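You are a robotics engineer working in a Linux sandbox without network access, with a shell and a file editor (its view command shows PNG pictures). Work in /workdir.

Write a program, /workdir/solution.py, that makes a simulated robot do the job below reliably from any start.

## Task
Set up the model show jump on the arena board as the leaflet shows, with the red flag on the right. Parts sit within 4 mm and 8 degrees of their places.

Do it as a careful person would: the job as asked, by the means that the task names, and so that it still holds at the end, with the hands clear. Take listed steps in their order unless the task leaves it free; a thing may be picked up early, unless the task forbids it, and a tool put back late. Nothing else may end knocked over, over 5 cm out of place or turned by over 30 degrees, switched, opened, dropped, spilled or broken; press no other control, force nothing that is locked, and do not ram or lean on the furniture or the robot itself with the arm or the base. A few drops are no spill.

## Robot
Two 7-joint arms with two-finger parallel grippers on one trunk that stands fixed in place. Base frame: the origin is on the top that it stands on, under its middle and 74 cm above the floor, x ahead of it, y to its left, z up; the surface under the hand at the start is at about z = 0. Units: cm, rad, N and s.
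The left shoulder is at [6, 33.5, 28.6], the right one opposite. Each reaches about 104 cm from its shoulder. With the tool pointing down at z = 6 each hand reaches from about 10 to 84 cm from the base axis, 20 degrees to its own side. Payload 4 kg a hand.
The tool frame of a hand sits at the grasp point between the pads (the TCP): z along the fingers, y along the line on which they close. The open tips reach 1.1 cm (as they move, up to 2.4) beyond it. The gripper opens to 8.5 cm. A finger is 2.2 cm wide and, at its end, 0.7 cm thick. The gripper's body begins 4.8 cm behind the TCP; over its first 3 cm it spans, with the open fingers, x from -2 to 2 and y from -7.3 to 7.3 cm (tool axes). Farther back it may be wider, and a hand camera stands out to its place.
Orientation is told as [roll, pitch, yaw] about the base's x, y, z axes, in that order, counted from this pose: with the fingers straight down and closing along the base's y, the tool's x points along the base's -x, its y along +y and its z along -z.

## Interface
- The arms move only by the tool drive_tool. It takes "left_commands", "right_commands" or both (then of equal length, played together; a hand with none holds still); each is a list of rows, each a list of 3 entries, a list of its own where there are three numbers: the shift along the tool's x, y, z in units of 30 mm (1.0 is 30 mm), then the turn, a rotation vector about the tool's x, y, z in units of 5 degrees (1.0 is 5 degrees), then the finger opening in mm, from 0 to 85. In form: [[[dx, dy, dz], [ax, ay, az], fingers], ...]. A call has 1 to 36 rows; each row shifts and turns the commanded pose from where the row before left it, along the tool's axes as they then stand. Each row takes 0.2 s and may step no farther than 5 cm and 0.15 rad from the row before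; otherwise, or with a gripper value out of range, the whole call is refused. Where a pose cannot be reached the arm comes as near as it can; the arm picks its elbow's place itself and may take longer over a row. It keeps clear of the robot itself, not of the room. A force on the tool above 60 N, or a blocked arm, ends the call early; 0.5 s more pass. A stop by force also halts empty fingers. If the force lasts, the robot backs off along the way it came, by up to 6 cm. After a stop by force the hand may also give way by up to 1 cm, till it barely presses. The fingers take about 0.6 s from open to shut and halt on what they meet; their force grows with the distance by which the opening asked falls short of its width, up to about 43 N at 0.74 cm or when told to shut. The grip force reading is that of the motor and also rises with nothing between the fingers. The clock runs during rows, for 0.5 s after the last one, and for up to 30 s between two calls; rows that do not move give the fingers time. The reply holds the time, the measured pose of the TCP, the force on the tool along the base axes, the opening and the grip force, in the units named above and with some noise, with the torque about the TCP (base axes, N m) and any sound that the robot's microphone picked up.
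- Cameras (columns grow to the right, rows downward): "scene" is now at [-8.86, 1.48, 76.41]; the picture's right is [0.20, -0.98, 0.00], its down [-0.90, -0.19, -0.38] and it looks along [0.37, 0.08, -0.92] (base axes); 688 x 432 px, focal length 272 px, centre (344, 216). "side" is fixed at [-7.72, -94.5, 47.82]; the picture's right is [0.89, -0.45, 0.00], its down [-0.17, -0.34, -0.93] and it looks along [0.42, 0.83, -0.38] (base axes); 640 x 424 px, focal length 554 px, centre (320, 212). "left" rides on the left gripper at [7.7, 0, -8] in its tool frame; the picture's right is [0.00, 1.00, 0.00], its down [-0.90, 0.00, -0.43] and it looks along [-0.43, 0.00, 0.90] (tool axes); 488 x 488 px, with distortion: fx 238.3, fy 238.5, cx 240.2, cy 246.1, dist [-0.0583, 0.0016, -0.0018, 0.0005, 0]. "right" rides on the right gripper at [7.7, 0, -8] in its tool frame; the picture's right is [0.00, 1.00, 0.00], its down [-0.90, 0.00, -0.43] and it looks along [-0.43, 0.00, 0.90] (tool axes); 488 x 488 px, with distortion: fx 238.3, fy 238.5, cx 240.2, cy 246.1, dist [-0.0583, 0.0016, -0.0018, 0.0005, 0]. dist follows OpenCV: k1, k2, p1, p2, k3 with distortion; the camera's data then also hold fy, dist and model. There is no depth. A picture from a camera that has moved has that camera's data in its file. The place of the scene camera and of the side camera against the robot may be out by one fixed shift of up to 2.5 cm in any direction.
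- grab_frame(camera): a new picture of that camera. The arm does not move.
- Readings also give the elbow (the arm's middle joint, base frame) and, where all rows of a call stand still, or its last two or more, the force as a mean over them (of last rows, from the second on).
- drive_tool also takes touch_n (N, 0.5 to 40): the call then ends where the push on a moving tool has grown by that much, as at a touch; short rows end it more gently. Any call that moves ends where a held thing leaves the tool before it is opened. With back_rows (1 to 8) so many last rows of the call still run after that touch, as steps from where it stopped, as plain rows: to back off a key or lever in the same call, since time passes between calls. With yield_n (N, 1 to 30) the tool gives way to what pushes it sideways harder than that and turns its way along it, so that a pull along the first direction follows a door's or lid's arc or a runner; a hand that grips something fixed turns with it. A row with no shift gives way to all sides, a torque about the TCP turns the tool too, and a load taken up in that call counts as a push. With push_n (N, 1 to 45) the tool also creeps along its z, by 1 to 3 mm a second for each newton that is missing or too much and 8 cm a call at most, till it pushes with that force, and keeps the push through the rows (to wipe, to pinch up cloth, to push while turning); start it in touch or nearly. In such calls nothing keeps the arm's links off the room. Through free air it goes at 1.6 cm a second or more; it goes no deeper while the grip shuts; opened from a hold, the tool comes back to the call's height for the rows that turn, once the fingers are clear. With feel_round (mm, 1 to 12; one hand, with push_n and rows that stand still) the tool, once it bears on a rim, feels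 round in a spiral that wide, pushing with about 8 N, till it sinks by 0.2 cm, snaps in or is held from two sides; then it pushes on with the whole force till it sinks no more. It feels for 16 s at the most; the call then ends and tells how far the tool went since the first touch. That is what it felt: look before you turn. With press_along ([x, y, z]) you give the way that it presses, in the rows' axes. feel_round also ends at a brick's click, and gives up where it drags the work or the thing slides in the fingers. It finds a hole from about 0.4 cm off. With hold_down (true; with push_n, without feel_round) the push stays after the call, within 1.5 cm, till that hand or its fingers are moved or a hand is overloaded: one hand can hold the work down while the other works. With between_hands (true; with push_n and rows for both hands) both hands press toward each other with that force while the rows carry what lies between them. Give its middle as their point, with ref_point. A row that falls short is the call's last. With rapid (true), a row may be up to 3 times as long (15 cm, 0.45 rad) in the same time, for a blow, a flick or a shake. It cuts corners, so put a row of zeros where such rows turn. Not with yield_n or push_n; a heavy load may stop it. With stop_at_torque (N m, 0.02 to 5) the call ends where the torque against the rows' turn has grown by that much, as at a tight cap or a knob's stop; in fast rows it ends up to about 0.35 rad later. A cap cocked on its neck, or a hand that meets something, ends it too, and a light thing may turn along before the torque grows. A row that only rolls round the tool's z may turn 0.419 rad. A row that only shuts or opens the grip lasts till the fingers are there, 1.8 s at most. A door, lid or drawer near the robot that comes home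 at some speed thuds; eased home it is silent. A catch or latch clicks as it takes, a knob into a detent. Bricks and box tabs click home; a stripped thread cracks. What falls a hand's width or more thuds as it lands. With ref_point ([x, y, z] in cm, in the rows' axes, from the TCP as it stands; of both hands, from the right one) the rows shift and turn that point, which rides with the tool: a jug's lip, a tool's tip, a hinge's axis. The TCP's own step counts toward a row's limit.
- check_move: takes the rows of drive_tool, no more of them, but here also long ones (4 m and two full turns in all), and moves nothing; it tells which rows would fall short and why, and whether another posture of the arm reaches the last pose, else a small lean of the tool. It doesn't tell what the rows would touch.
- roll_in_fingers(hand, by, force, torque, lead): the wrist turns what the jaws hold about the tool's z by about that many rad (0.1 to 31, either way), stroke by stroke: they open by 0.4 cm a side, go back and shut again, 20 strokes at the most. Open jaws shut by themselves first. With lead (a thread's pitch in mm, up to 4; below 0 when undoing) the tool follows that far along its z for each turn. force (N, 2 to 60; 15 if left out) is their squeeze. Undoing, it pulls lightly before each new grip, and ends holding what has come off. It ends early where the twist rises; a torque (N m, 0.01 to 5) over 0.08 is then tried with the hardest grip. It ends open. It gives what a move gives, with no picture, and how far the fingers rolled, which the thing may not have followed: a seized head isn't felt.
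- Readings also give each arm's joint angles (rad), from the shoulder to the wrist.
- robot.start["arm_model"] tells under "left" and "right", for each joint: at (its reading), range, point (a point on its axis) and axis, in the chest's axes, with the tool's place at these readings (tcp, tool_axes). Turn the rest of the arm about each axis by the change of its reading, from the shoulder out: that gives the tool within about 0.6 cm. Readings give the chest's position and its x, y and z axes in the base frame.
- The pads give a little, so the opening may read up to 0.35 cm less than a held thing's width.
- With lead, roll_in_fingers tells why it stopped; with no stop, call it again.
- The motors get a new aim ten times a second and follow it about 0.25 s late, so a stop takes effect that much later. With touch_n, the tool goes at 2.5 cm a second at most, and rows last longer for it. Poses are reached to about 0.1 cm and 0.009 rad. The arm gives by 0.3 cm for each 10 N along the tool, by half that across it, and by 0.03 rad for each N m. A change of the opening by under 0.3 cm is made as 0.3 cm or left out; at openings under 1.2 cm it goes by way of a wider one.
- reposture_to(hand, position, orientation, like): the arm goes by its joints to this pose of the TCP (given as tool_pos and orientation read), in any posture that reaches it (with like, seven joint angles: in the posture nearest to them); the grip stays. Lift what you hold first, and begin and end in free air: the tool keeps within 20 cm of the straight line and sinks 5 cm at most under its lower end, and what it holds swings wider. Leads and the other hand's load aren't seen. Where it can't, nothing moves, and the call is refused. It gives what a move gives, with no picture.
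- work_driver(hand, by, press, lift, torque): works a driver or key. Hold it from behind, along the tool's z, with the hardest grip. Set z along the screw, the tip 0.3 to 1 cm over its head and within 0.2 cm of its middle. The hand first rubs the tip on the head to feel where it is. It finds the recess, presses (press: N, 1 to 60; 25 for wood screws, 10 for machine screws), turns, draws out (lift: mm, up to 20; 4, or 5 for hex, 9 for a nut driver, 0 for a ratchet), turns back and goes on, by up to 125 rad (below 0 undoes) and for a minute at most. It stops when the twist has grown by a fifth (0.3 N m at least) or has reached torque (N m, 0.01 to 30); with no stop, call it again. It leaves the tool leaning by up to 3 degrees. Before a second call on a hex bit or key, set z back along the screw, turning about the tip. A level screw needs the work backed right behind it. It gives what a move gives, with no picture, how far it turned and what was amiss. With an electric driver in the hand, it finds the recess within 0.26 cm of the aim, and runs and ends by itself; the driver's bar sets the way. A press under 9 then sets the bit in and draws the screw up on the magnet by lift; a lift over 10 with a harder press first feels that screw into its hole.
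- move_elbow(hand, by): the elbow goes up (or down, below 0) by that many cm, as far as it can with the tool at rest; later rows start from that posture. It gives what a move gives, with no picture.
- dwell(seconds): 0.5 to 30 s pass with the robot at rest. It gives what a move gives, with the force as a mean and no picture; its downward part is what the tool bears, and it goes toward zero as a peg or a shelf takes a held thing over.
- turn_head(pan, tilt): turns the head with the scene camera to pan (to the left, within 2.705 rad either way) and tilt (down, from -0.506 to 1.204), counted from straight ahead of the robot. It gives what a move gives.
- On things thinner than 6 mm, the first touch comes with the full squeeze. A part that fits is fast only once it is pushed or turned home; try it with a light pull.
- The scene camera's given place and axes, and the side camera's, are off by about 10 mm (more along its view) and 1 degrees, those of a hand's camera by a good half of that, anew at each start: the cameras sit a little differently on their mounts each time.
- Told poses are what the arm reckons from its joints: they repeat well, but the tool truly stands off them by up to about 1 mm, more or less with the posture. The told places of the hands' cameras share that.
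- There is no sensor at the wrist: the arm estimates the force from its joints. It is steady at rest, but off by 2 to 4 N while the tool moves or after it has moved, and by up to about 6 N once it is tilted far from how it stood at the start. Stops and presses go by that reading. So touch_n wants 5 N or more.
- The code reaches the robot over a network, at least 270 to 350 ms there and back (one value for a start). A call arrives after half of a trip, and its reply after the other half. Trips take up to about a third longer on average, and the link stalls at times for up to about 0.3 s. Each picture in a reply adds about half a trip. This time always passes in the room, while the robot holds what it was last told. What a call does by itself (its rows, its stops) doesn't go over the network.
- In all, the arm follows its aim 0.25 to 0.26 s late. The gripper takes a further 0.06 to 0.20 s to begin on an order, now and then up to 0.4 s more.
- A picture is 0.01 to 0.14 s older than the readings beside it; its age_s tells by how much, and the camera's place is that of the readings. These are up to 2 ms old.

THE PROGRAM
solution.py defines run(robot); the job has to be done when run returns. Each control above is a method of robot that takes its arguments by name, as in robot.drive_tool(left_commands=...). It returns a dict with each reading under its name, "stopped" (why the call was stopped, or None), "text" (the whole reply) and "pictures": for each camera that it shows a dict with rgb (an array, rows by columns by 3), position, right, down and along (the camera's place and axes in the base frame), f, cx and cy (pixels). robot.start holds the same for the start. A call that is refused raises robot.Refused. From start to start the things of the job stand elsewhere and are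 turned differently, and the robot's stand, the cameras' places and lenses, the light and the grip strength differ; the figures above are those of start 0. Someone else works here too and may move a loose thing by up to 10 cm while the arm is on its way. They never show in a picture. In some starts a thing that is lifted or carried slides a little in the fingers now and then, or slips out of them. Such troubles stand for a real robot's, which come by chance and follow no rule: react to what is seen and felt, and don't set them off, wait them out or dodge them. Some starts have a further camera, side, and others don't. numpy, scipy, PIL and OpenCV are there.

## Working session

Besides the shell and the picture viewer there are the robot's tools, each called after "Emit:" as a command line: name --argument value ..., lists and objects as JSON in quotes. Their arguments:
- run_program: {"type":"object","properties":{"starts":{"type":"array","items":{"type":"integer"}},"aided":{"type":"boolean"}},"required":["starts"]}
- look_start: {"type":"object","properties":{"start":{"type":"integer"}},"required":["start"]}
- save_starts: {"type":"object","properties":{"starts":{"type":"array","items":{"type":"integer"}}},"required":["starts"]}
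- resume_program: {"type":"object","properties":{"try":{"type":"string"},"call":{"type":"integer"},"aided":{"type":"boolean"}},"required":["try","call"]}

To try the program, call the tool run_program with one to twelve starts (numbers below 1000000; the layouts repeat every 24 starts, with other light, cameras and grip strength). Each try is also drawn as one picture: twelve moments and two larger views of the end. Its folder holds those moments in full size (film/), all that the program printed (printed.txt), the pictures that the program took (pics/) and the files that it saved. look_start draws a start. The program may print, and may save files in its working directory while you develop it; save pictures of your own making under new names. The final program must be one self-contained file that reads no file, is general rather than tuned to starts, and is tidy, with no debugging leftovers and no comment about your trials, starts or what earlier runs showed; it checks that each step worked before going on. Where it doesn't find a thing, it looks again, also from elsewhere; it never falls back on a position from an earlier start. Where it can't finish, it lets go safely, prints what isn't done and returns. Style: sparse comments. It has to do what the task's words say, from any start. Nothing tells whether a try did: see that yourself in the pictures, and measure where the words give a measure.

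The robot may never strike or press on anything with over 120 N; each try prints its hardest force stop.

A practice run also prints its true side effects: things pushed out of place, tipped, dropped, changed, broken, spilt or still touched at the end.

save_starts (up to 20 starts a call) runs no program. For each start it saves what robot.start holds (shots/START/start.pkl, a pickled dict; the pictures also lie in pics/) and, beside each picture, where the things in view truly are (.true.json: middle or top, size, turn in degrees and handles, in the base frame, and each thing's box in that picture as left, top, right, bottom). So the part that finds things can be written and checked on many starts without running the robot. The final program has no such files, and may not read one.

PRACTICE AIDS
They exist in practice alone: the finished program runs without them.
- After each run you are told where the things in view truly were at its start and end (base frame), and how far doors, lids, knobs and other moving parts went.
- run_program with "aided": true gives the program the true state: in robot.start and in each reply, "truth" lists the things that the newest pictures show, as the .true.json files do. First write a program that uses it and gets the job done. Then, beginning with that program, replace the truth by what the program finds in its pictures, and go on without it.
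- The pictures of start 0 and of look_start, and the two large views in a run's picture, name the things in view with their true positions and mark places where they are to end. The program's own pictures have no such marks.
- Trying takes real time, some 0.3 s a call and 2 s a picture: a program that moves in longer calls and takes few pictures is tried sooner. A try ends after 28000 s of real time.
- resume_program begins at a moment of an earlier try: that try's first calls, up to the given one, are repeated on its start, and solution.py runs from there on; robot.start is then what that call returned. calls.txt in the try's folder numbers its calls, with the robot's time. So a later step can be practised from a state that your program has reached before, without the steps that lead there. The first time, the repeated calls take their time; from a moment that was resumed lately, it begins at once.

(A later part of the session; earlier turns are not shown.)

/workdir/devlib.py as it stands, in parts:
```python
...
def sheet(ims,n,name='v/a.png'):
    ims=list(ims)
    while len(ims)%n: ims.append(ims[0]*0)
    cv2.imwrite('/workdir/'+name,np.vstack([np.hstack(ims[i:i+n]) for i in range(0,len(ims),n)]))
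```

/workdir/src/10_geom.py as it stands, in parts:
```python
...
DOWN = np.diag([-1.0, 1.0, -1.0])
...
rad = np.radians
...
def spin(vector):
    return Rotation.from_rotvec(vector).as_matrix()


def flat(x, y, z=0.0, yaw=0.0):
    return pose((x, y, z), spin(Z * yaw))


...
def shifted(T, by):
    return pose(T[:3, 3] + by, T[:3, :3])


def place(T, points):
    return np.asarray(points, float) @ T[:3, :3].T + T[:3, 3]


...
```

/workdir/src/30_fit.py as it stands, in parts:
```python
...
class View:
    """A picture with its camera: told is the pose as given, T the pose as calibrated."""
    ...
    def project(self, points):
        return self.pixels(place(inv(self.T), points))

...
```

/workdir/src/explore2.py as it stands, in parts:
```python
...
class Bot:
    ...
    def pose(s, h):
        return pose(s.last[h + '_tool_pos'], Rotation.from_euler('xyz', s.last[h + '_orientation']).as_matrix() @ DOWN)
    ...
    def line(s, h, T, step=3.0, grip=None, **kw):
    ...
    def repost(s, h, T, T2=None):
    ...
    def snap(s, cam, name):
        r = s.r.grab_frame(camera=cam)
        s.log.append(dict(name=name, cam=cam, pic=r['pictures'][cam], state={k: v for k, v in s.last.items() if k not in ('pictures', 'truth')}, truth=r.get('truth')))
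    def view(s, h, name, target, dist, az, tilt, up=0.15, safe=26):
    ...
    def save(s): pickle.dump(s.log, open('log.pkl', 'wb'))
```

```bash
cd /workdir; cat >> devlib.py <<'E'
def rectify(view,T,a,b,k,ticks=1.0,gamma=1.0):
    """plane z=0 of T; a,b spans of x,y; y up"""
    xs=np.arange(a[0],a[1],1/k); ys=np.arange(b[1],b[0],-1/k)
    A,B=np.meshgrid(xs,ys)
    uv=view.project(place(T,np.stack([A,B,0*A],-1))).astype(np.float32)
    im=cv2.remap((255*(view.rgb[...,::-1]/255)**gamma).astype(np.uint8),uv[...,0],uv[...,1],cv2.INTER_CUBIC)
    for x in np.arange(np.ceil(a[0]/ticks),a[1]/ticks)*ticks:
        c=int(round((x-a[0])*k)); 
        if c<im.shape[1]: im[::4,c]=(255,0,255); cv2.putText(im,'%g'%x,(c,10),0,.35,(255,0,0))
    for y in np.arange(np.ceil(b[0]/ticks),b[1]/ticks)*ticks:
        c=int(round((b[1]-y)*k)); 
        if c<im.shape[0]: im[c,::4]=(255,0,255); cv2.putText(im,'%g'%y,(0,c),0,.35,(255,0,0))
    return im
E
cat > m2.py <<'E'
from devlib import *
L=pickle.load(open('runs/006_start16/log.pkl','rb')); M=pickle.load(open('mounts16.pkl','rb'))
L4={n:list(r['pictures'].values())[0] for n,r in pickle.load(open('runs/004_start16/log.pkl','rb'))}
V=lambda i:View(L[i]['pic'],M[L[i]['cam']])
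side=lambda y:pose((0,y,0),np.column_stack([X,Z,-Y]))
ims=[]
std=View(L4['std'],M['left'])
R=flat(46.6,32.4,0,rad(-88))
ims.append(rectify(std,R@side(-1.0),(-13,13),(-1,18),40))
ims.append(rectify(std,R@side(-0.72),(-13,13),(-1,18),40))
sheet(ims,1)
F=flat(58.3,-29.9,0,rad(46))
C=flat(41.4,-37.3,0,rad(103))
ims=[rectify(V(19),F@side(0),(-3,3),(0.5,6.5),80,.5),rectify(V(19),F@side(-1.05),(-3,3),(-1,5),80,.5),rectify(V(22),F@pose((0,0,1.7)),(-3,3),(-3,3),80,.5),
 rectify(View(L4['cup2'],M['right']),C@pose((0,0,1.6)),(-3,3),(-3,3),80,.5,.5),rectify(View(L4['cup'],M['right']),C@side(-1.0),(-3,3),(-2,4),80,.5,.5),rectify(View(L4['cup4'],M['right']),C@pose((2.15,0,0),np.column_stack([Y,Z,X])),(-3,3),(-2,4),80,.5,.5)]
sheet(ims,3,'v/b.png')
print([ (t['name'],t['centre']) for t in L[15]['truth'] if 'cup' in t['name']],[ (t['name'],t['centre']) for t in L[18]['truth'] if 'cup' in t['name']])
for i in range(13,24): print(i,[t['centre'] for t in L[i]['truth'] if 'cup' in t['name'] and t['yaw']==103])
E
python3 m2.py
```

```text
[('jump cup', [20.1, -19.8, 0.8]), ('jump cup', [44.6, -5.9, 0.8]), ('jump cup', [41.3, -37.2, 0.8]), ('jump cup', [31.5, -33.7, 0.8])] [('jump cup', [20.1, -19.8, 0.8]), ('jump cup', [44.6, -5.9, 0.8]), ('jump cup', [35.1, -38.7, 0.8]), ('jump cup', [31.5, -33.7, 0.8])]
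13 [[41.3, -37.2, 0.8]]
14 [[41.3, -37.2, 0.8]]
15 [[41.3, -37.2, 0.8]]
16 [[35.2, -38.7, 0.8]]
17 [[35.1, -38.7, 0.8]]
18 [[35.1, -38.7, 0.8]]
19 [[35.1, -38.7, 0.8]]
20 [[35.1, -38.7, 0.8]]
21 [[35.1, -38.7, 0.8]]
22 [[35.1, -38.7, 0.8]]
23 [[35.1, -38.7, 0.8]]
```

View /workdir/v/a.png

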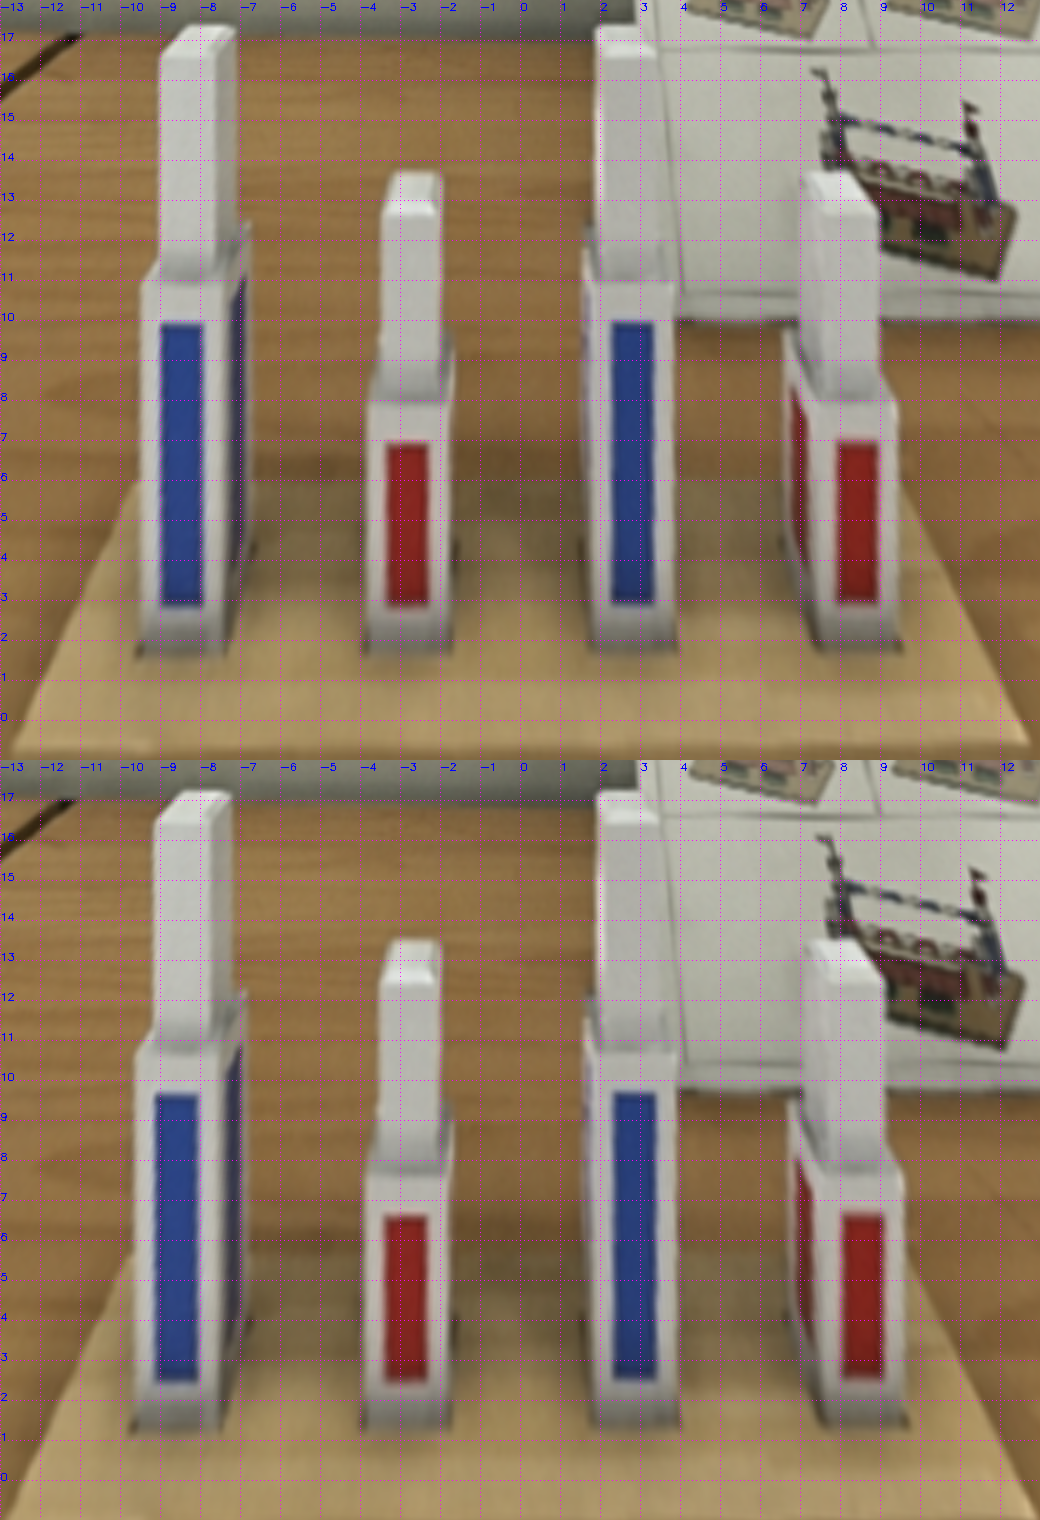

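View /workdir/v/b.png

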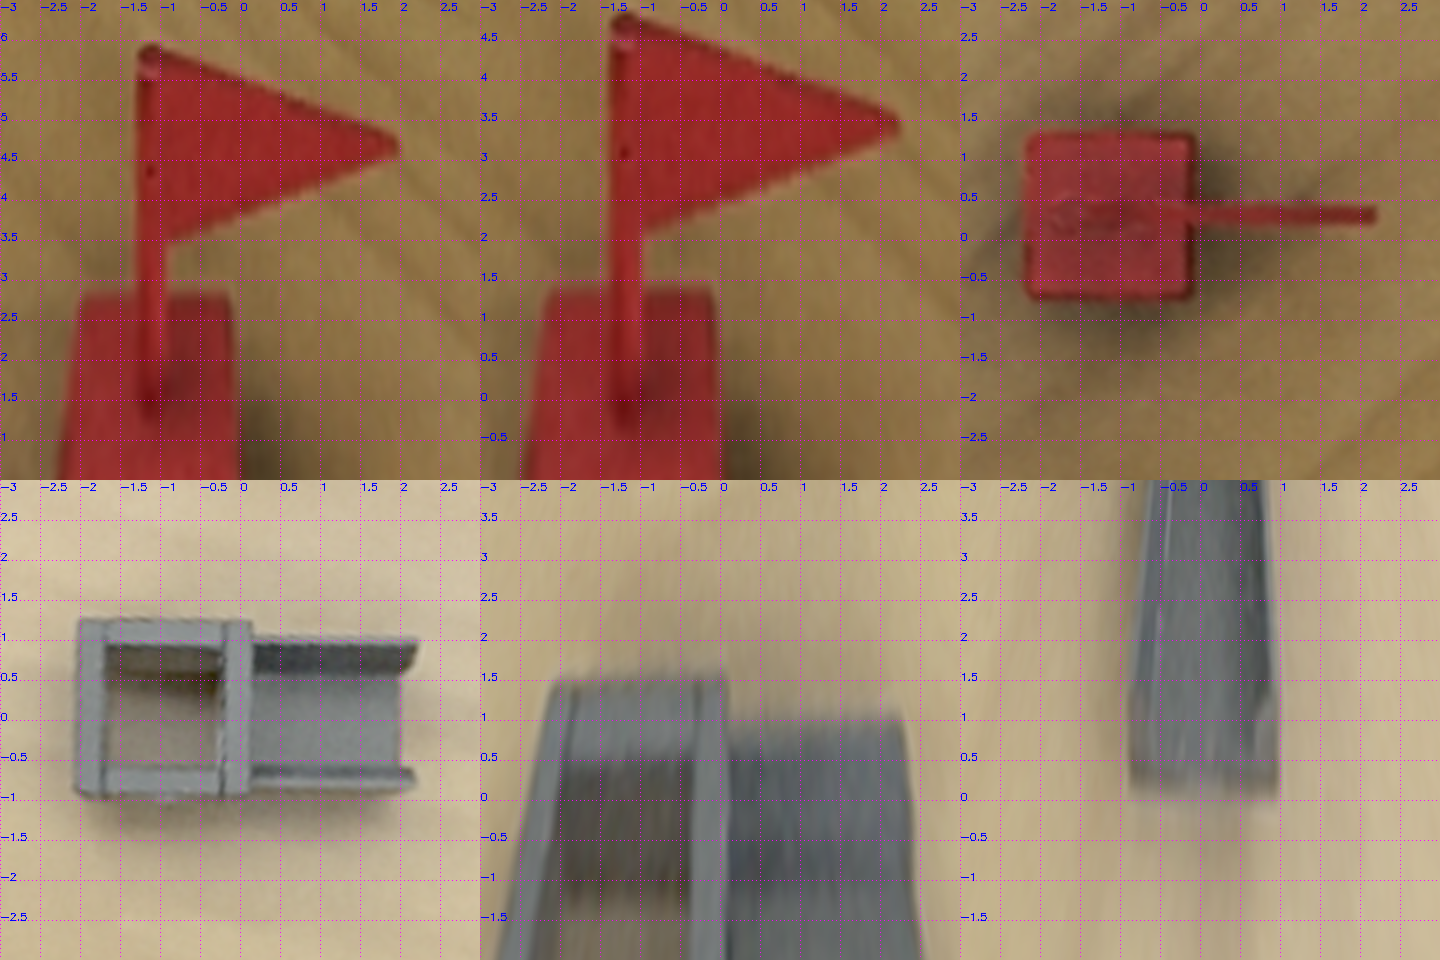

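```bash
cd /workdir; cat src/10_geom.py src/20_arm.py src/explore2.py > solution.py; cat >> solution.py <<'E'

def run(robot):
    b = Bot(robot)
    D = lambda x, y, z, yaw: flat(x, y, z, rad(yaw)) @ pose(R=DOWN)
    def st(h, tag):
        r = b.last
        print('  ', tag, r[h + '_tool_pos'], 'F', r[h + '_contact_force'], 'T', r[h + '_torque'], r[h + '_grip_width'], r[h + '_grasp_force'], [k for k in r if 'sound' in k or 'hear' in k], r['text'].split('\n')[-1][:100])
    def truth(name):
        print('   truth', [(t['name'], t['centre'], t['yaw'], t['tilt']) for t in b.log[-1]['truth'] if name in t['name']])
    def up(h, dz, **kw): b.line(h, shifted(b.cmd[h], dz * Z), **kw)
    def down(h, dz):
        A = b.cmd[h]
        b.line(h, shifted(A, -dz * Z), step=0.1, touch_n=6); st(h, 'down')
        if b.last['stopped']: b.cmd[h] = shifted(A, Z * (b.pose(h)[2, 3] - A[2, 3]))
    h = 'left'
    b.repost(h, D(46.9, 24, 26, 92)); b.line(h, D(46.9, 24, 20, 92), grip=35); b.snap(h, 'pre_std')
    b.line(h, D(46.9, 24, 11.6, 92)); b.line(h, b.cmd[h], grip=0); st(h, 'grip'); up(h, 5); st(h, 'lift'); b.snap(h, 'held_std'); truth('short')
    b.line(h, D(38, 2, 22, 92))
    b.view('right', 'foot', (38, 2, 12.5), 17, 90, 85, safe=0, up=0.3)
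    b.repost('right', D(40, -35, 30, -90))
    b.line(h, D(31, 15.5, 16, 90)); b.line(h, D(31, 15.5, 11.6 + 1.3 + 0.5, 90)); b.snap(h, 'hover_std')
    down(h, 2.2); b.snap(h, 'in_std'); truth('short'); truth('board')
    up(h, 0.15); st(h, 'relieved')
    for ax in (X, Y):
        for k in (1, 1, 1, -1, -1, -1, -1, -1, -1, 1, 1, 1):
            b.line(h, shifted(b.cmd[h], 0.12 * k * ax)); st(h, 'probe')
    b.snap(h, 'probed'); truth('board')
    b.line(h, b.cmd[h], grip=35); up(h, 8); b.snap(h, 'set_std'); truth('short')
    b.repost(h, D(30, 50, 30, 90))
    h = 'right'
    b.repost(h, D(31.5, -33.7, 18, 184)); b.line(h, D(31.5, -33.7, 9, 184), grip=60); b.snap(h, 'pre_cup')
    b.line(h, D(31.5, -33.7, 2.45, 184)); b.line(h, b.cmd[h], grip=0); st(h, 'grip'); up(h, 3); b.snap(h, 'held_cup'); truth('cup')
    b.line(h, D(31.5, -33.7, 20, 184)); b.line(h, D(31, 14.45, 20, 180)); b.line(h, D(31, 14.45, 2.45 + 12.7 + 0.5, 180)); b.snap(h, 'hover_cup')
    down(h, 5.6); b.snap(h, 'in_cup'); truth('cup'); truth('short')
    b.line(h, b.cmd[h], grip=55); up(h, 8); b.snap(h, 'set_cup'); truth('cup')
    up(h, 6)
    x, y = 43.2 - 0.98 * np.cos(rad(-80)), -12.1 - 0.98 * np.sin(rad(-80))
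    b.repost(h, D(x, y, 24, -80)); b.line(h, D(x, y, 10, -80), grip=36); b.snap(h, 'pre_flag')
    b.line(h, D(x, y, 2.65, -80)); b.line(h, b.cmd[h], grip=0); st(h, 'grip'); up(h, 3); b.snap(h, 'held_flag'); truth('flag')
    up(h, 22)
    b.repost(h, pose((42, -4, 32), spin(X * rad(70)) @ spin(Z * rad(-90)) @ DOWN))
    b.view('left', 'under', (42, -2, 31.3), 15, -90, 90, safe=0, up=0.3)
    b.snap('scene', 'scene')
    b.save()
E
```

```text
(no output)
```

Emit:
run_program --starts '[16]' --aided true

```text
start 16: the program crashed; ended at 89 s after 58 calls; force stops 0; side effects: ju cup11 is still touched; picture: runs/007_start16/film.png
truly, at the start (base frame, cm): arena board middle [31.0, 2.0, 0.9], turned -90.0 degrees; short standard middle [46.5, 35.2, 6.6], turned -88.0 degrees; jump cup middle [20.1, -19.8, 0.8], turned -61.0 degrees; short standard middle [46.9, 24.0, 6.6], turned -88.0 degrees; jump cup middle [44.6, -5.9, 0.8], turned -56.0 degrees; red striped pole middle [24.7, 39.0, 1.8], turned -91.0 degrees; tall standard middle [46.2, 40.8, 8.6], turned -88.0 degrees; jump cup middle [41.3, -37.2, 0.8], turned 103.0 degrees; tall standard middle [46.7, 29.6, 8.6], turned -88.0 degrees; jump cup middle [31.5, -33.7, 0.8], turned -86.0 degrees; blue striped pole middle [29.7, 39.0, 1.8], turned -91.0 degrees; brick wall middle [24.5, -47.5, 2.5], turned 117.0 degrees; flower planter middle [16.9, -13.0, 1.6], turned -160.0 degrees; white flag middle [43.2, -12.1, 3.0], turned -80.0 degrees; flower planter middle [48.4, -18.9, 1.6], turned -99.0 degrees; red flag middle [58.2, -29.8, 3.0], turned 46.0 degrees
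truly, at the end (base frame, cm): arena board middle [31.0, 2.0, 0.9], turned -90.0 degrees; short standard middle [46.5, 35.2, 6.6], turned -88.0 degrees; jump cup middle [20.1, -19.8, 0.8], turned -61.0 degrees; short standard middle [31.0, 15.6, 6.7], turned -90.0 degrees; jump cup middle [44.6, -5.9, 0.8], turned -56.0 degrees; red striped pole middle [24.7, 39.0, 1.8], turned -91.0 degrees; tall standard middle [46.2, 40.8, 8.6], turned -88.0 degrees; jump cup middle [41.3, -37.2, 0.8], turned 103.0 degrees; tall standard middle [46.7, 29.6, 8.6], turned -88.0 degrees; jump cup middle [31.0, 14.5, 13.9], turned -90.0 degrees; blue striped pole middle [29.7, 39.0, 1.8], turned -91.0 degrees; brick wall middle [24.5, -47.5, 2.5], turned 117.0 degrees; flower planter middle [16.9, -13.0, 1.6], turned -160.0 degrees; white flag middle [43.2, -12.1, 3.0], turned -80.0 degrees; flower planter middle [48.4, -18.9, 1.6], turned -99.0 degrees; red flag middle [58.2, -29.8, 3.0], turned 46.0 degrees
[('short standard', [46.5, 35.2, 6.6], -88.0, 0), ('short standard', [31.0, 15.6, 6.7], -90.0, 0)]
repost left [30. 50. 30.] dt 5.2 err [-0.01  0.04 -0.01] [0.23 0.   0.01] [-0.22 -0.02  0.39  1.91  0.01  1.25  2.18] dq 0.401 
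repost right [ 31.5 -33.7  18. ] dt 5.0 err [0.01 0.02 0.02] [ 0.11  0.12 -0.01] [ 0.03  0.06  0.07  2.26 -0.01  0.82  0.11] dq 0.068 
line right [ 31.5 -33.7   9. ] dt 1.4 err [-0.05  0.01 -0.03] [ 0.21  0.3  -0.01] [-0.03  0.31  0.    2.41 -0.01  0.43  0.11]  
line right [ 31.5 -33.7   2.4] dt 2.0 err [-0.06  0.01  0.01] [ 0.22  0.19 -0.01] [-0.04  0.54 -0.    2.48 -0.01  0.13  0.12]  
line right [ 31.5 -33.7   2.4] dt 1.9 err [-0.06  0.01  0.05] [ 0.22  0.19 -0.01] [-0.04  0.54 -0.    2.48 -0.01  0.13  0.12]  
   grip [31.44, -33.69, 2.5] F [0.9, 0.2, 1.0] T [-0.03, 0.15, 0.15] 4.28 31.7 [] head pan, tilt: [0.003, 1.066]
line right [ 31.5 -33.7   5.4] dt 1.1 err [-0.01  0.02  0.05] [ 0.22  0.19 -0.01] [-0.04  0.43  0.    2.45 -0.01  0.26  0.12]  
   truth [('jump cup', [20.1, -19.8, 0.8], -61.0, 0), ('jump cup', [44.6, -5.9, 0.8], -56.0, 0), ('jump cup', [41.3, -37.2, 0.8], 103.0, 0), ('jump cup', [31.6, -33.7, 3.8], -86.0, 0)]
line right [ 31.5 -33.7  20. ] dt 2.3 err [-0.06  0.05  0.08] [ 0.11  0.07 -0.01] [-0.03  0.02  0.    2.22 -0.    0.9   0.1 ]  
line right [31.  14.4 20. ] dt 4.3 err [ 0.05  0.01 -0.09] [-0.23  0.17  0.21] [ 0.92  0.65 -0.29  1.32  0.18  1.2  -1.22]  
line right [31.  14.4 15.6] dt 1.3 err [ 0.   -0.08 -0.07] [-0.11  0.17  0.21] [ 0.92  0.69 -0.27  1.4   0.19  1.09 -1.23]  
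Traceback (most recent call last):
  File "solution.py", line 336, in run
    down(h, 5.6); b.snap(h, 'in_cup'); truth('cup'); truth('short')
    ~~~~^^^^^^^^
  File "solution.py", line 315, in down
    b.line(h, shifted(A, -dz * Z), step=0.1, touch_n=6); st(h, 'down')
    ~~~~~~^^^^^^^^^^^^^^^^^^^^^^^^^^^^^^^^^^^^^^^^^^^^^
  File "solution.py", line 273, in line
    s.last = s.r.drive_tool(**{h + '_commands': rows}, **kw)
             ~~~~~~~~~~~~~~^^^^^^^^^^^^^^^^^^^^^^^^^^^^^^^^^
Refused: the rows must be a list of 1 to 36 entries
```

```bash
cd /workdir; cat runs/007*/printed.txt | grep -v '^line' | cut -c1-330 | head -70
```

```text
repost left [46.9 24.  26. ] dt 4.7 err [-0.03 -0.02 -0.05] [-0.18  0.22 -0.1 ] [ 0.17  0.31 -0.05  1.64  0.01  1.19  1.31] dq 0.052 
   grip [46.88, 24.01, 11.58] F [0.5, 0.6, 0.7] T [0.03, 0.02, 0.02] 1.4 31.5 [] head pan, tilt: [0.003, 1.066]
   lift [46.9, 24.06, 16.68] F [0.6, -0.7, -0.9] T [0.06, 0.07, -0.02] 1.4 31.8 [] head pan, tilt: [0.003, 1.066]
   truth [('short standard', [46.5, 35.2, 6.6], -88.0, 0), ('short standard', [46.9, 24.1, 11.7], -88.0, 0)]
repost right [38.  -3.7 21.6] dt 9.9 err [-0.07 -0.    0.  ] [-0.21 -0.06 -0.09] [ 0.06  0.47 -0.02  2.25 -1.4   1.04 -0.49] dq 0.024 
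refused it found no way there; nothing moved
   down [31.05, 15.51, 11.66] F [0.2, -1.1, 2.7] T [0.2, 0.04, 0.03] 1.4 31.9 [] stopped in row 20 (left hand): the force on the tool changed by as much as was asked; the commanded 
   truth [('short standard', [46.5, 35.2, 6.6], -88.0, 0), ('short standard', [31.0, 15.5, 6.7], -90.0, 0)]
   truth [('arena board', [31.0, 2.0, 0.9], -90.0, 0)]
   relieved [31.05, 15.49, 11.78] F [1.0, -0.9, 1.3] T [0.16, 0.14, -0.01] 1.4 31.6 [] head pan, tilt: [0.003, 1.066]
   probe [31.09, 15.51, 11.86] F [-0.7, -0.8, 1.2] T [0.1, 0.03, -0.03] 1.4 32.1 [] head pan, tilt: [0.003, 1.066]
   probe [31.13, 15.51, 11.86] F [-1.9, -0.1, 2.3] T [-0.04, 0.17, -0.03] 1.4 32.2 [] head pan, tilt: [0.003, 1.066]
   probe [31.35, 15.52, 11.83] F [-2.2, -1.3, 1.9] T [0.1, -0.01, -0.07] 1.4 31.8 [] head pan, tilt: [0.003, 1.066]
   probe [31.32, 15.52, 11.82] F [-1.5, -1.4, 1.4] T [0.11, -0.07, -0.07] 1.4 31.7 [] head pan, tilt: [0.003, 1.066]
   probe [31.19, 15.54, 11.83] F [2.1, -0.7, 0.7] T [0.01, -0.03, -0.08] 1.4 31.9 [] head pan, tilt: [0.003, 1.066]
   probe [31.1, 15.5, 11.83] F [3.4, -0.3, 0.2] T [-0.05, -0.05, -0.08] 1.4 32.0 [] head pan, tilt: [0.003, 1.066]
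   probe [30.98, 15.52, 11.83] F [1.5, 0.5, 0.4] T [-0.07, -0.35, -0.03] 1.4 32.1 [] head pan, tilt: [0.003, 1.066]
   probe [30.82, 15.52, 11.87] F [3.6, -0.2, -0.1] T [0.1, -0.01, -0.01] 1.4 32.4 [] head pan, tilt: [0.003, 1.066]
   probe [30.75, 15.52, 11.84] F [2.4, -1.1, -0.2] T [0.09, -0.23, 0.01] 1.4 31.6 [] head pan, tilt: [0.003, 1.066]
   probe [30.76, 15.53, 11.81] F [-0.1, -1.0, -0.1] T [0.16, 0.04, -0.05] 1.4 31.8 [] head pan, tilt: [0.003, 1.066]
   probe [30.8, 15.54, 11.83] F [-2.1, -0.4, 0.0] T [0.05, 0.07, -0.02] 1.4 31.6 [] head pan, tilt: [0.003, 1.066]
   probe [30.99, 15.53, 11.83] F [-2.3, -0.9, 0.6] T [0.04, 0.09, -0.05] 1.4 32.1 [] head pan, tilt: [0.003, 1.066]
   probe [31.08, 15.62, 11.78] F [0.0, -1.4, 0.2] T [0.01, 0.26, -0.05] 1.4 31.5 [] head pan, tilt: [0.003, 1.066]
   probe [31.06, 15.65, 11.78] F [-0.4, -2.2, -0.6] T [-0.12, 0.11, -0.05] 1.4 32.0 [] head pan, tilt: [0.003, 1.066]
   probe [31.05, 15.74, 11.8] F [-0.5, -4.5, -0.5] T [-0.08, 0.0, -0.1] 1.4 31.8 [] head pan, tilt: [0.003, 1.066]
   probe [31.05, 15.7, 11.79] F [0.7, -2.5, -0.5] T [-0.08, 0.11, -0.13] 1.4 31.8 [] head pan, tilt: [0.003, 1.066]
   probe [31.06, 15.64, 11.79] F [0.7, -0.3, -0.1] T [-0.01, 0.04, -0.05] 1.4 32.0 [] head pan, tilt: [0.003, 1.066]
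   probe [31.07, 15.53, 11.81] F [1.5, 1.3, 0.7] T [0.08, 0.15, -0.07] 1.4 31.5 [] head pan, tilt: [0.003, 1.066]
   probe [31.04, 15.44, 11.83] F [0.9, 3.0, 2.0] T [0.13, 0.06, -0.06] 1.4 32.3 [] head pan, tilt: [0.003, 1.066]
   probe [31.03, 15.36, 11.83] F [1.1, 2.3, 1.7] T [0.22, 0.03, -0.06] 1.4 31.6 [] head pan, tilt: [0.003, 1.066]
   probe [31.0, 15.26, 11.83] F [2.4, 2.4, 0.5] T [0.26, 0.18, -0.08] 1.4 31.3 [] head pan, tilt: [0.003, 1.066]
   probe [31.0, 15.31, 11.82] F [1.6, 0.9, 0.6] T [0.22, 0.0, -0.08] 1.4 31.9 [] head pan, tilt: [0.003, 1.066]
   probe [31.0, 15.33, 11.81] F [1.5, -0.2, 1.7] T [0.14, 0.1, -0.12] 1.4 32.0 [] head pan, tilt: [0.003, 1.066]
   probe [31.03, 15.42, 11.82] F [0.4, -2.1, 1.9] T [0.02, -0.04, -0.06] 1.4 32.2 [] head pan, tilt: [0.003, 1.066]
   truth [('arena board', [31.0, 2.0, 0.9], -90.0, 0)]
   truth [('short standard', [46.5, 35.2, 6.6], -88.0, 0), ('short standard', [31.0, 15.6, 6.7], -90.0, 0)]
repost left [30. 50. 30.] dt 5.2 err [-0.01  0.04 -0.01] [0.23 0.   0.01] [-0.22 -0.02  0.39  1.91  0.01  1.25  2.18] dq 0.401 
repost right [ 31.5 -33.7  18. ] dt 5.0 err [0.01 0.02 0.02] [ 0.11  0.12 -0.01] [ 0.03  0.06  0.07  2.26 -0.01  0.82  0.11] dq 0.068 
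   grip [31.44, -33.69, 2.5] F [0.9, 0.2, 1.0] T [-0.03, 0.15, 0.15] 4.28 31.7 [] head pan, tilt: [0.003, 1.066]
   truth [('jump cup', [20.1, -19.8, 0.8], -61.0, 0), ('jump cup', [44.6, -5.9, 0.8], -56.0, 0), ('jump cup', [41.3, -37.2, 0.8], 103.0, 0), ('jump cup', [31.6, -33.7, 3.8], -86.0, 0)]
Traceback (most recent call last):
  File "solution.py", line 336, in run
    down(h, 5.6); b.snap(h, 'in_cup'); truth('cup'); truth('short')
    ~~~~^^^^^^^^
  File "solution.py", line 315, in down
    b.line(h, shifted(A, -dz * Z), step=0.1, touch_n=6); st(h, 'down')
    ~~~~~~^^^^^^^^^^^^^^^^^^^^^^^^^^^^^^^^^^^^^^^^^^^^^
  File "solution.py", line 273, in line
    s.last = s.r.drive_tool(**{h + '_commands': rows}, **kw)
             ~~~~~~~~~~~~~~^^^^^^^^^^^^^^^^^^^^^^^^^^^^^^^^^
Refused: the rows must be a list of 1 to 36 entries
```

```bash
cd /workdir; python3 - <<'E'
s=open('solution.py').read()
s=s.replace("step=0.1, touch_n=6","step=0.2, touch_n=6")
a=s.index("    for ax in (X, Y):\n        for k in (1, 1"); b=s.index("    b.snap(h, 'probed')")
s=s[:a]+s[b:]
s=s.replace("    b.repost('right', D(40, -35, 30, -90))\n","    b.line('right', shifted(b.cmd['right'], [0, -15, 8]))\n    b.repost('right', D(40, -35, 30, -90))\n")
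open('solution.py','w').write(s)
E
```

```text
(no output)
```

Emit:
run_program --starts '[16]' --aided true

```text
start 16: the program ran to its end; ended at 117 s after 52 calls; force stops 0; side effects: ju flag white is still touched; picture: runs/008_start16/film.png
truly, at the start (base frame, cm): arena board middle [31.0, 2.0, 0.9], turned -90.0 degrees; short standard middle [46.5, 35.2, 6.6], turned -88.0 degrees; jump cup middle [20.1, -19.8, 0.8], turned -61.0 degrees; short standard middle [46.9, 24.0, 6.6], turned -88.0 degrees; jump cup middle [44.6, -5.9, 0.8], turned -56.0 degrees; red striped pole middle [24.7, 39.0, 1.8], turned -91.0 degrees; tall standard middle [46.2, 40.8, 8.6], turned -88.0 degrees; jump cup middle [41.3, -37.2, 0.8], turned 103.0 degrees; tall standard middle [46.7, 29.6, 8.6], turned -88.0 degrees; jump cup middle [31.5, -33.7, 0.8], turned -86.0 degrees; blue striped pole middle [29.7, 39.0, 1.8], turned -91.0 degrees; brick wall middle [24.5, -47.5, 2.5], turned 117.0 degrees; flower planter middle [16.9, -13.0, 1.6], turned -160.0 degrees; white flag middle [43.2, -12.1, 3.0], turned -80.0 degrees; flower planter middle [48.4, -18.9, 1.6], turned -99.0 degrees; red flag middle [58.2, -29.8, 3.0], turned 46.0 degrees
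truly, at the end (base frame, cm): arena board middle [31.0, 2.0, 0.9], turned -90.0 degrees; short standard middle [46.5, 35.2, 6.6], turned -88.0 degrees; jump cup middle [20.1, -19.8, 0.8], turned -61.0 degrees; short standard middle [31.0, 15.5, 6.7], turned -90.0 degrees; jump cup middle [44.6, -5.9, 0.8], turned -56.0 degrees; red striped pole middle [24.7, 39.0, 1.8], turned -91.0 degrees; tall standard middle [46.2, 40.8, 8.6], turned -88.0 degrees; jump cup middle [41.3, -37.2, 0.8], turned 103.0 degrees; tall standard middle [46.7, 29.6, 8.6], turned -88.0 degrees; jump cup middle [31.0, 14.5, 8.9], turned -90.0 degrees; blue striped pole middle [29.7, 39.0, 1.8], turned -91.0 degrees; brick wall middle [24.5, -47.5, 2.5], turned 117.0 degrees; flower planter middle [16.9, -13.0, 1.6], turned -160.0 degrees; white flag middle [42.1, -4.7, 31.1], turned -90.0 degrees; flower planter middle [48.4, -18.9, 1.6], turned -99.0 degrees; red flag middle [58.2, -29.8, 3.0], turned 46.0 degrees
0.17  0.09] [ 0.93  0.76 -0.27  1.45  0.23  0.96 -1.26]  stopped in row 28 (right hand): the force on the tool changed by as much as was asked; the commanded pose now lies on the row's line, as far along as the tool got
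   down [31.07, 14.45, 10.56] F [0.1, -1.0, 2.0] T [0.13, 0.09, 0.2] 4.28 31.6 [] stopped in row 28 (right hand): the force on the tool changed by as much as was asked; the commanded
   truth [('jump cup', [20.1, -19.8, 0.8], -61.0, 0), ('jump cup', [44.6, -5.9, 0.8], -56.0, 0), ('jump cup', [41.3, -37.2, 0.8], 103.0, 0), ('jump cup', [31.0, 14.6, 8.9], -90.0, 0)]
   truth [('short standard', [46.5, 35.2, 6.6], -88.0, 0), ('short standard', [31.0, 15.6, 6.7], -90.0, 0)]
line right [31.  14.4 10.6] dt 2.0 err [0.07 0.01 0.  ] [-0.11 -0.17  0.09] [ 0.93  0.76 -0.27  1.45  0.23  0.96 -1.26]  
line right [31.  14.4 18.6] dt 1.4 err [0.06 0.01 0.01] [ 0.   -0.23  0.09] [ 0.92  0.66 -0.29  1.35  0.19  1.16 -1.23]  
   truth [('jump cup', [20.1, -19.8, 0.8], -61.0, 0), ('jump cup', [44.6, -5.9, 0.8], -56.0, 0), ('jump cup', [41.3, -37.2, 0.8], 103.0, 0), ('jump cup', [31.0, 14.5, 8.9], -90.0, 0)]
line right [31.  14.4 24.6] dt 1.7 err [ 0.05 -0.07  0.1 ] [ 0.   -0.29  0.09] [ 0.92  0.6  -0.29  1.24  0.17  1.32 -1.21]  
repost right [ 43.  -11.1  24. ] dt 8.0 err [-0.02  0.02  0.02] [ 0.02 -0.11 -0.21] [ 0.49  0.35 -0.06  1.65  0.02  1.14  1.19] dq 0.058 
line right [ 43.  -11.1  10. ] dt 1.8 err [0.01 0.02 0.01] [ 0.02 -0.11 -0.21] [ 0.51  0.55 -0.04  1.86  0.03  0.73  1.18]  
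line right [ 43.  -11.1   2.6] dt 1.9 err [ 0.03 -0.02 -0.03] [ 0.02 -0.11 -0.21] [ 0.51  0.7  -0.04  1.91  0.05  0.53  1.17]  
line right [ 43.  -11.1   2.6] dt 1.5 err [ 0.   -0.03 -0.02] [ 0.04 -0.23 -0.21] [ 0.51  0.7  -0.03  1.92  0.05  0.52  1.17]  
   grip [43.03, -11.16, 2.63] F [0.2, -1.2, 0.5] T [0.25, 0.04, 0.09] 2.09 31.8 [] head pan, tilt: [0.003, 1.066]
line right [ 43.  -11.1   5.6] dt 1.2 err [ 0.   -0.03 -0.01] [-0.07 -0.25 -0.21] [ 0.52  0.64 -0.02  1.9   0.02  0.6   1.19]  
   truth [('white flag', [43.2, -12.1, 6.0], -80.0, 0), ('red flag', [58.2, -29.8, 3.0], 46.0, 0)]
line right [ 43.  -11.1  27.6] dt 2.9 err [ 0.   -0.05  0.04] [-0.07 -0.25 -0.21] [ 0.49  0.32 -0.06  1.57  0.02  1.25  1.19]  
repost right [42. -4. 32.] dt 5.1 err [0.02 0.01 0.  ] [-0.21 -0.08  0.  ] [-0.04  0.4  -0.04  2.07 -1.34  1.28  2.44] dq 0.042 
repost left [42.   2.5 39.3] dt 10.3 err [ 0.01 -0.02  0.03] [ 0.17 -0.17 -0.22] [ 0.09  0.23  0.02  1.91 -1.22  1.29 -1.07] dq 0.023
```

```bash
cd /workdir; cat runs/008*/printed.txt | grep -v '^line' | cut -c1-260 | head -70
```

```text
repost left [46.9 24.  26. ] dt 4.7 err [-0.03 -0.02 -0.05] [-0.18  0.22 -0.1 ] [ 0.17  0.31 -0.05  1.64  0.01  1.19  1.31] dq 0.052 
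   grip [46.88, 24.0, 11.61] F [0.9, 0.5, 0.6] T [-0.03, 0.05, 0.02] 1.4 31.9 [] head pan, tilt: [0.003, 1.066]
   lift [46.87, 24.05, 16.65] F [0.6, -0.7, -1.1] T [0.06, 0.06, -0.01] 1.4 32.0 [] head pan, tilt: [0.003, 1.066]
   truth [('short standard', [46.5, 35.2, 6.6], -88.0, 0), ('short standard', [46.9, 24.1, 11.6], -88.0, 0)]
repost right [38.  -3.7 21.6] dt 9.9 err [-0.06 -0.01 -0.01] [-0.1   0.09 -0.13] [ 0.07  0.47 -0.01  2.25 -1.4   1.05 -0.49] dq 0.014 
repost right [ 40. -35.  30.] dt 7.5 err [ 0.04  0.03 -0.02] [ 0.    0.11 -0.18] [-0.11  0.1  -0.05  1.78  0.    1.26  1.62] dq 0.051 
   down [31.02, 15.44, 11.68] F [0.7, 0.9, 2.7] T [-0.17, -0.05, 0.1] 1.4 31.6 [] stopped in row 12 (left hand): the force on the tool changed by as much as was asked; the commanded 
   truth [('short standard', [46.5, 35.2, 6.6], -88.0, 0), ('short standard', [31.0, 15.5, 6.7], -90.0, 0)]
   truth [('arena board', [31.0, 2.0, 0.9], -90.0, 0)]
   relieved [31.02, 15.45, 11.79] F [0.7, 1.4, 0.7] T [-0.27, -0.09, 0.07] 1.4 32.1 [] head pan, tilt: [0.003, 1.066]
   truth [('arena board', [31.0, 2.0, 0.9], -90.0, 0)]
   truth [('short standard', [46.5, 35.2, 6.6], -88.0, 0), ('short standard', [31.0, 15.5, 6.7], -90.0, 0)]
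repost left [30. 50. 30.] dt 5.1 err [ 0.    0.03 -0.01] [ 0.23 -0.11  0.13] [-0.35 -0.02  0.26  1.91  0.01  1.25  2.18] dq 0.268 
repost right [ 31.5 -33.7  18. ] dt 5.4 err [0.03 0.   0.  ] [-0.13  0.22  0.22] [-0.01  0.07  0.02  2.26  0.    0.82  0.1 ] dq 0.023 
   grip [31.46, -33.65, 2.45] F [-1.0, 0.0, 1.8] T [-0.07, -0.18, 0.09] 4.28 31.8 [] head pan, tilt: [0.003, 1.066]
   truth [('jump cup', [20.1, -19.8, 0.8], -61.0, 0), ('jump cup', [44.6, -5.9, 0.8], -56.0, 0), ('jump cup', [41.3, -37.2, 0.8], 103.0, 0), ('jump cup', [31.5, -33.7, 3.8], -86.0, 0)]
   down [31.07, 14.45, 10.56] F [0.1, -1.0, 2.0] T [0.13, 0.09, 0.2] 4.28 31.6 [] stopped in row 28 (right hand): the force on the tool changed by as much as was asked; the commanded
   truth [('jump cup', [20.1, -19.8, 0.8], -61.0, 0), ('jump cup', [44.6, -5.9, 0.8], -56.0, 0), ('jump cup', [41.3, -37.2, 0.8], 103.0, 0), ('jump cup', [31.0, 14.6, 8.9], -90.0, 0)]
   truth [('short standard', [46.5, 35.2, 6.6], -88.0, 0), ('short standard', [31.0, 15.6, 6.7], -90.0, 0)]
   truth [('jump cup', [20.1, -19.8, 0.8], -61.0, 0), ('jump cup', [44.6, -5.9, 0.8], -56.0, 0), ('jump cup', [41.3, -37.2, 0.8], 103.0, 0), ('jump cup', [31.0, 14.5, 8.9], -90.0, 0)]
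repost right [ 43.  -11.1  24. ] dt 8.0 err [-0.02  0.02  0.02] [ 0.02 -0.11 -0.21] [ 0.49  0.35 -0.06  1.65  0.02  1.14  1.19] dq 0.058 
   grip [43.03, -11.16, 2.63] F [0.2, -1.2, 0.5] T [0.25, 0.04, 0.09] 2.09 31.8 [] head pan, tilt: [0.003, 1.066]
   truth [('white flag', [43.2, -12.1, 6.0], -80.0, 0), ('red flag', [58.2, -29.8, 3.0], 46.0, 0)]
repost right [42. -4. 32.] dt 5.1 err [0.02 0.01 0.  ] [-0.21 -0.08  0.  ] [-0.04  0.4  -0.04  2.07 -1.34  1.28  2.44] dq 0.042 
repost left [42.   2.5 39.3] dt 10.3 err [ 0.01 -0.02  0.03] [ 0.17 -0.17 -0.22] [ 0.09  0.23  0.02  1.91 -1.22  1.29 -1.07] dq 0.023 
```

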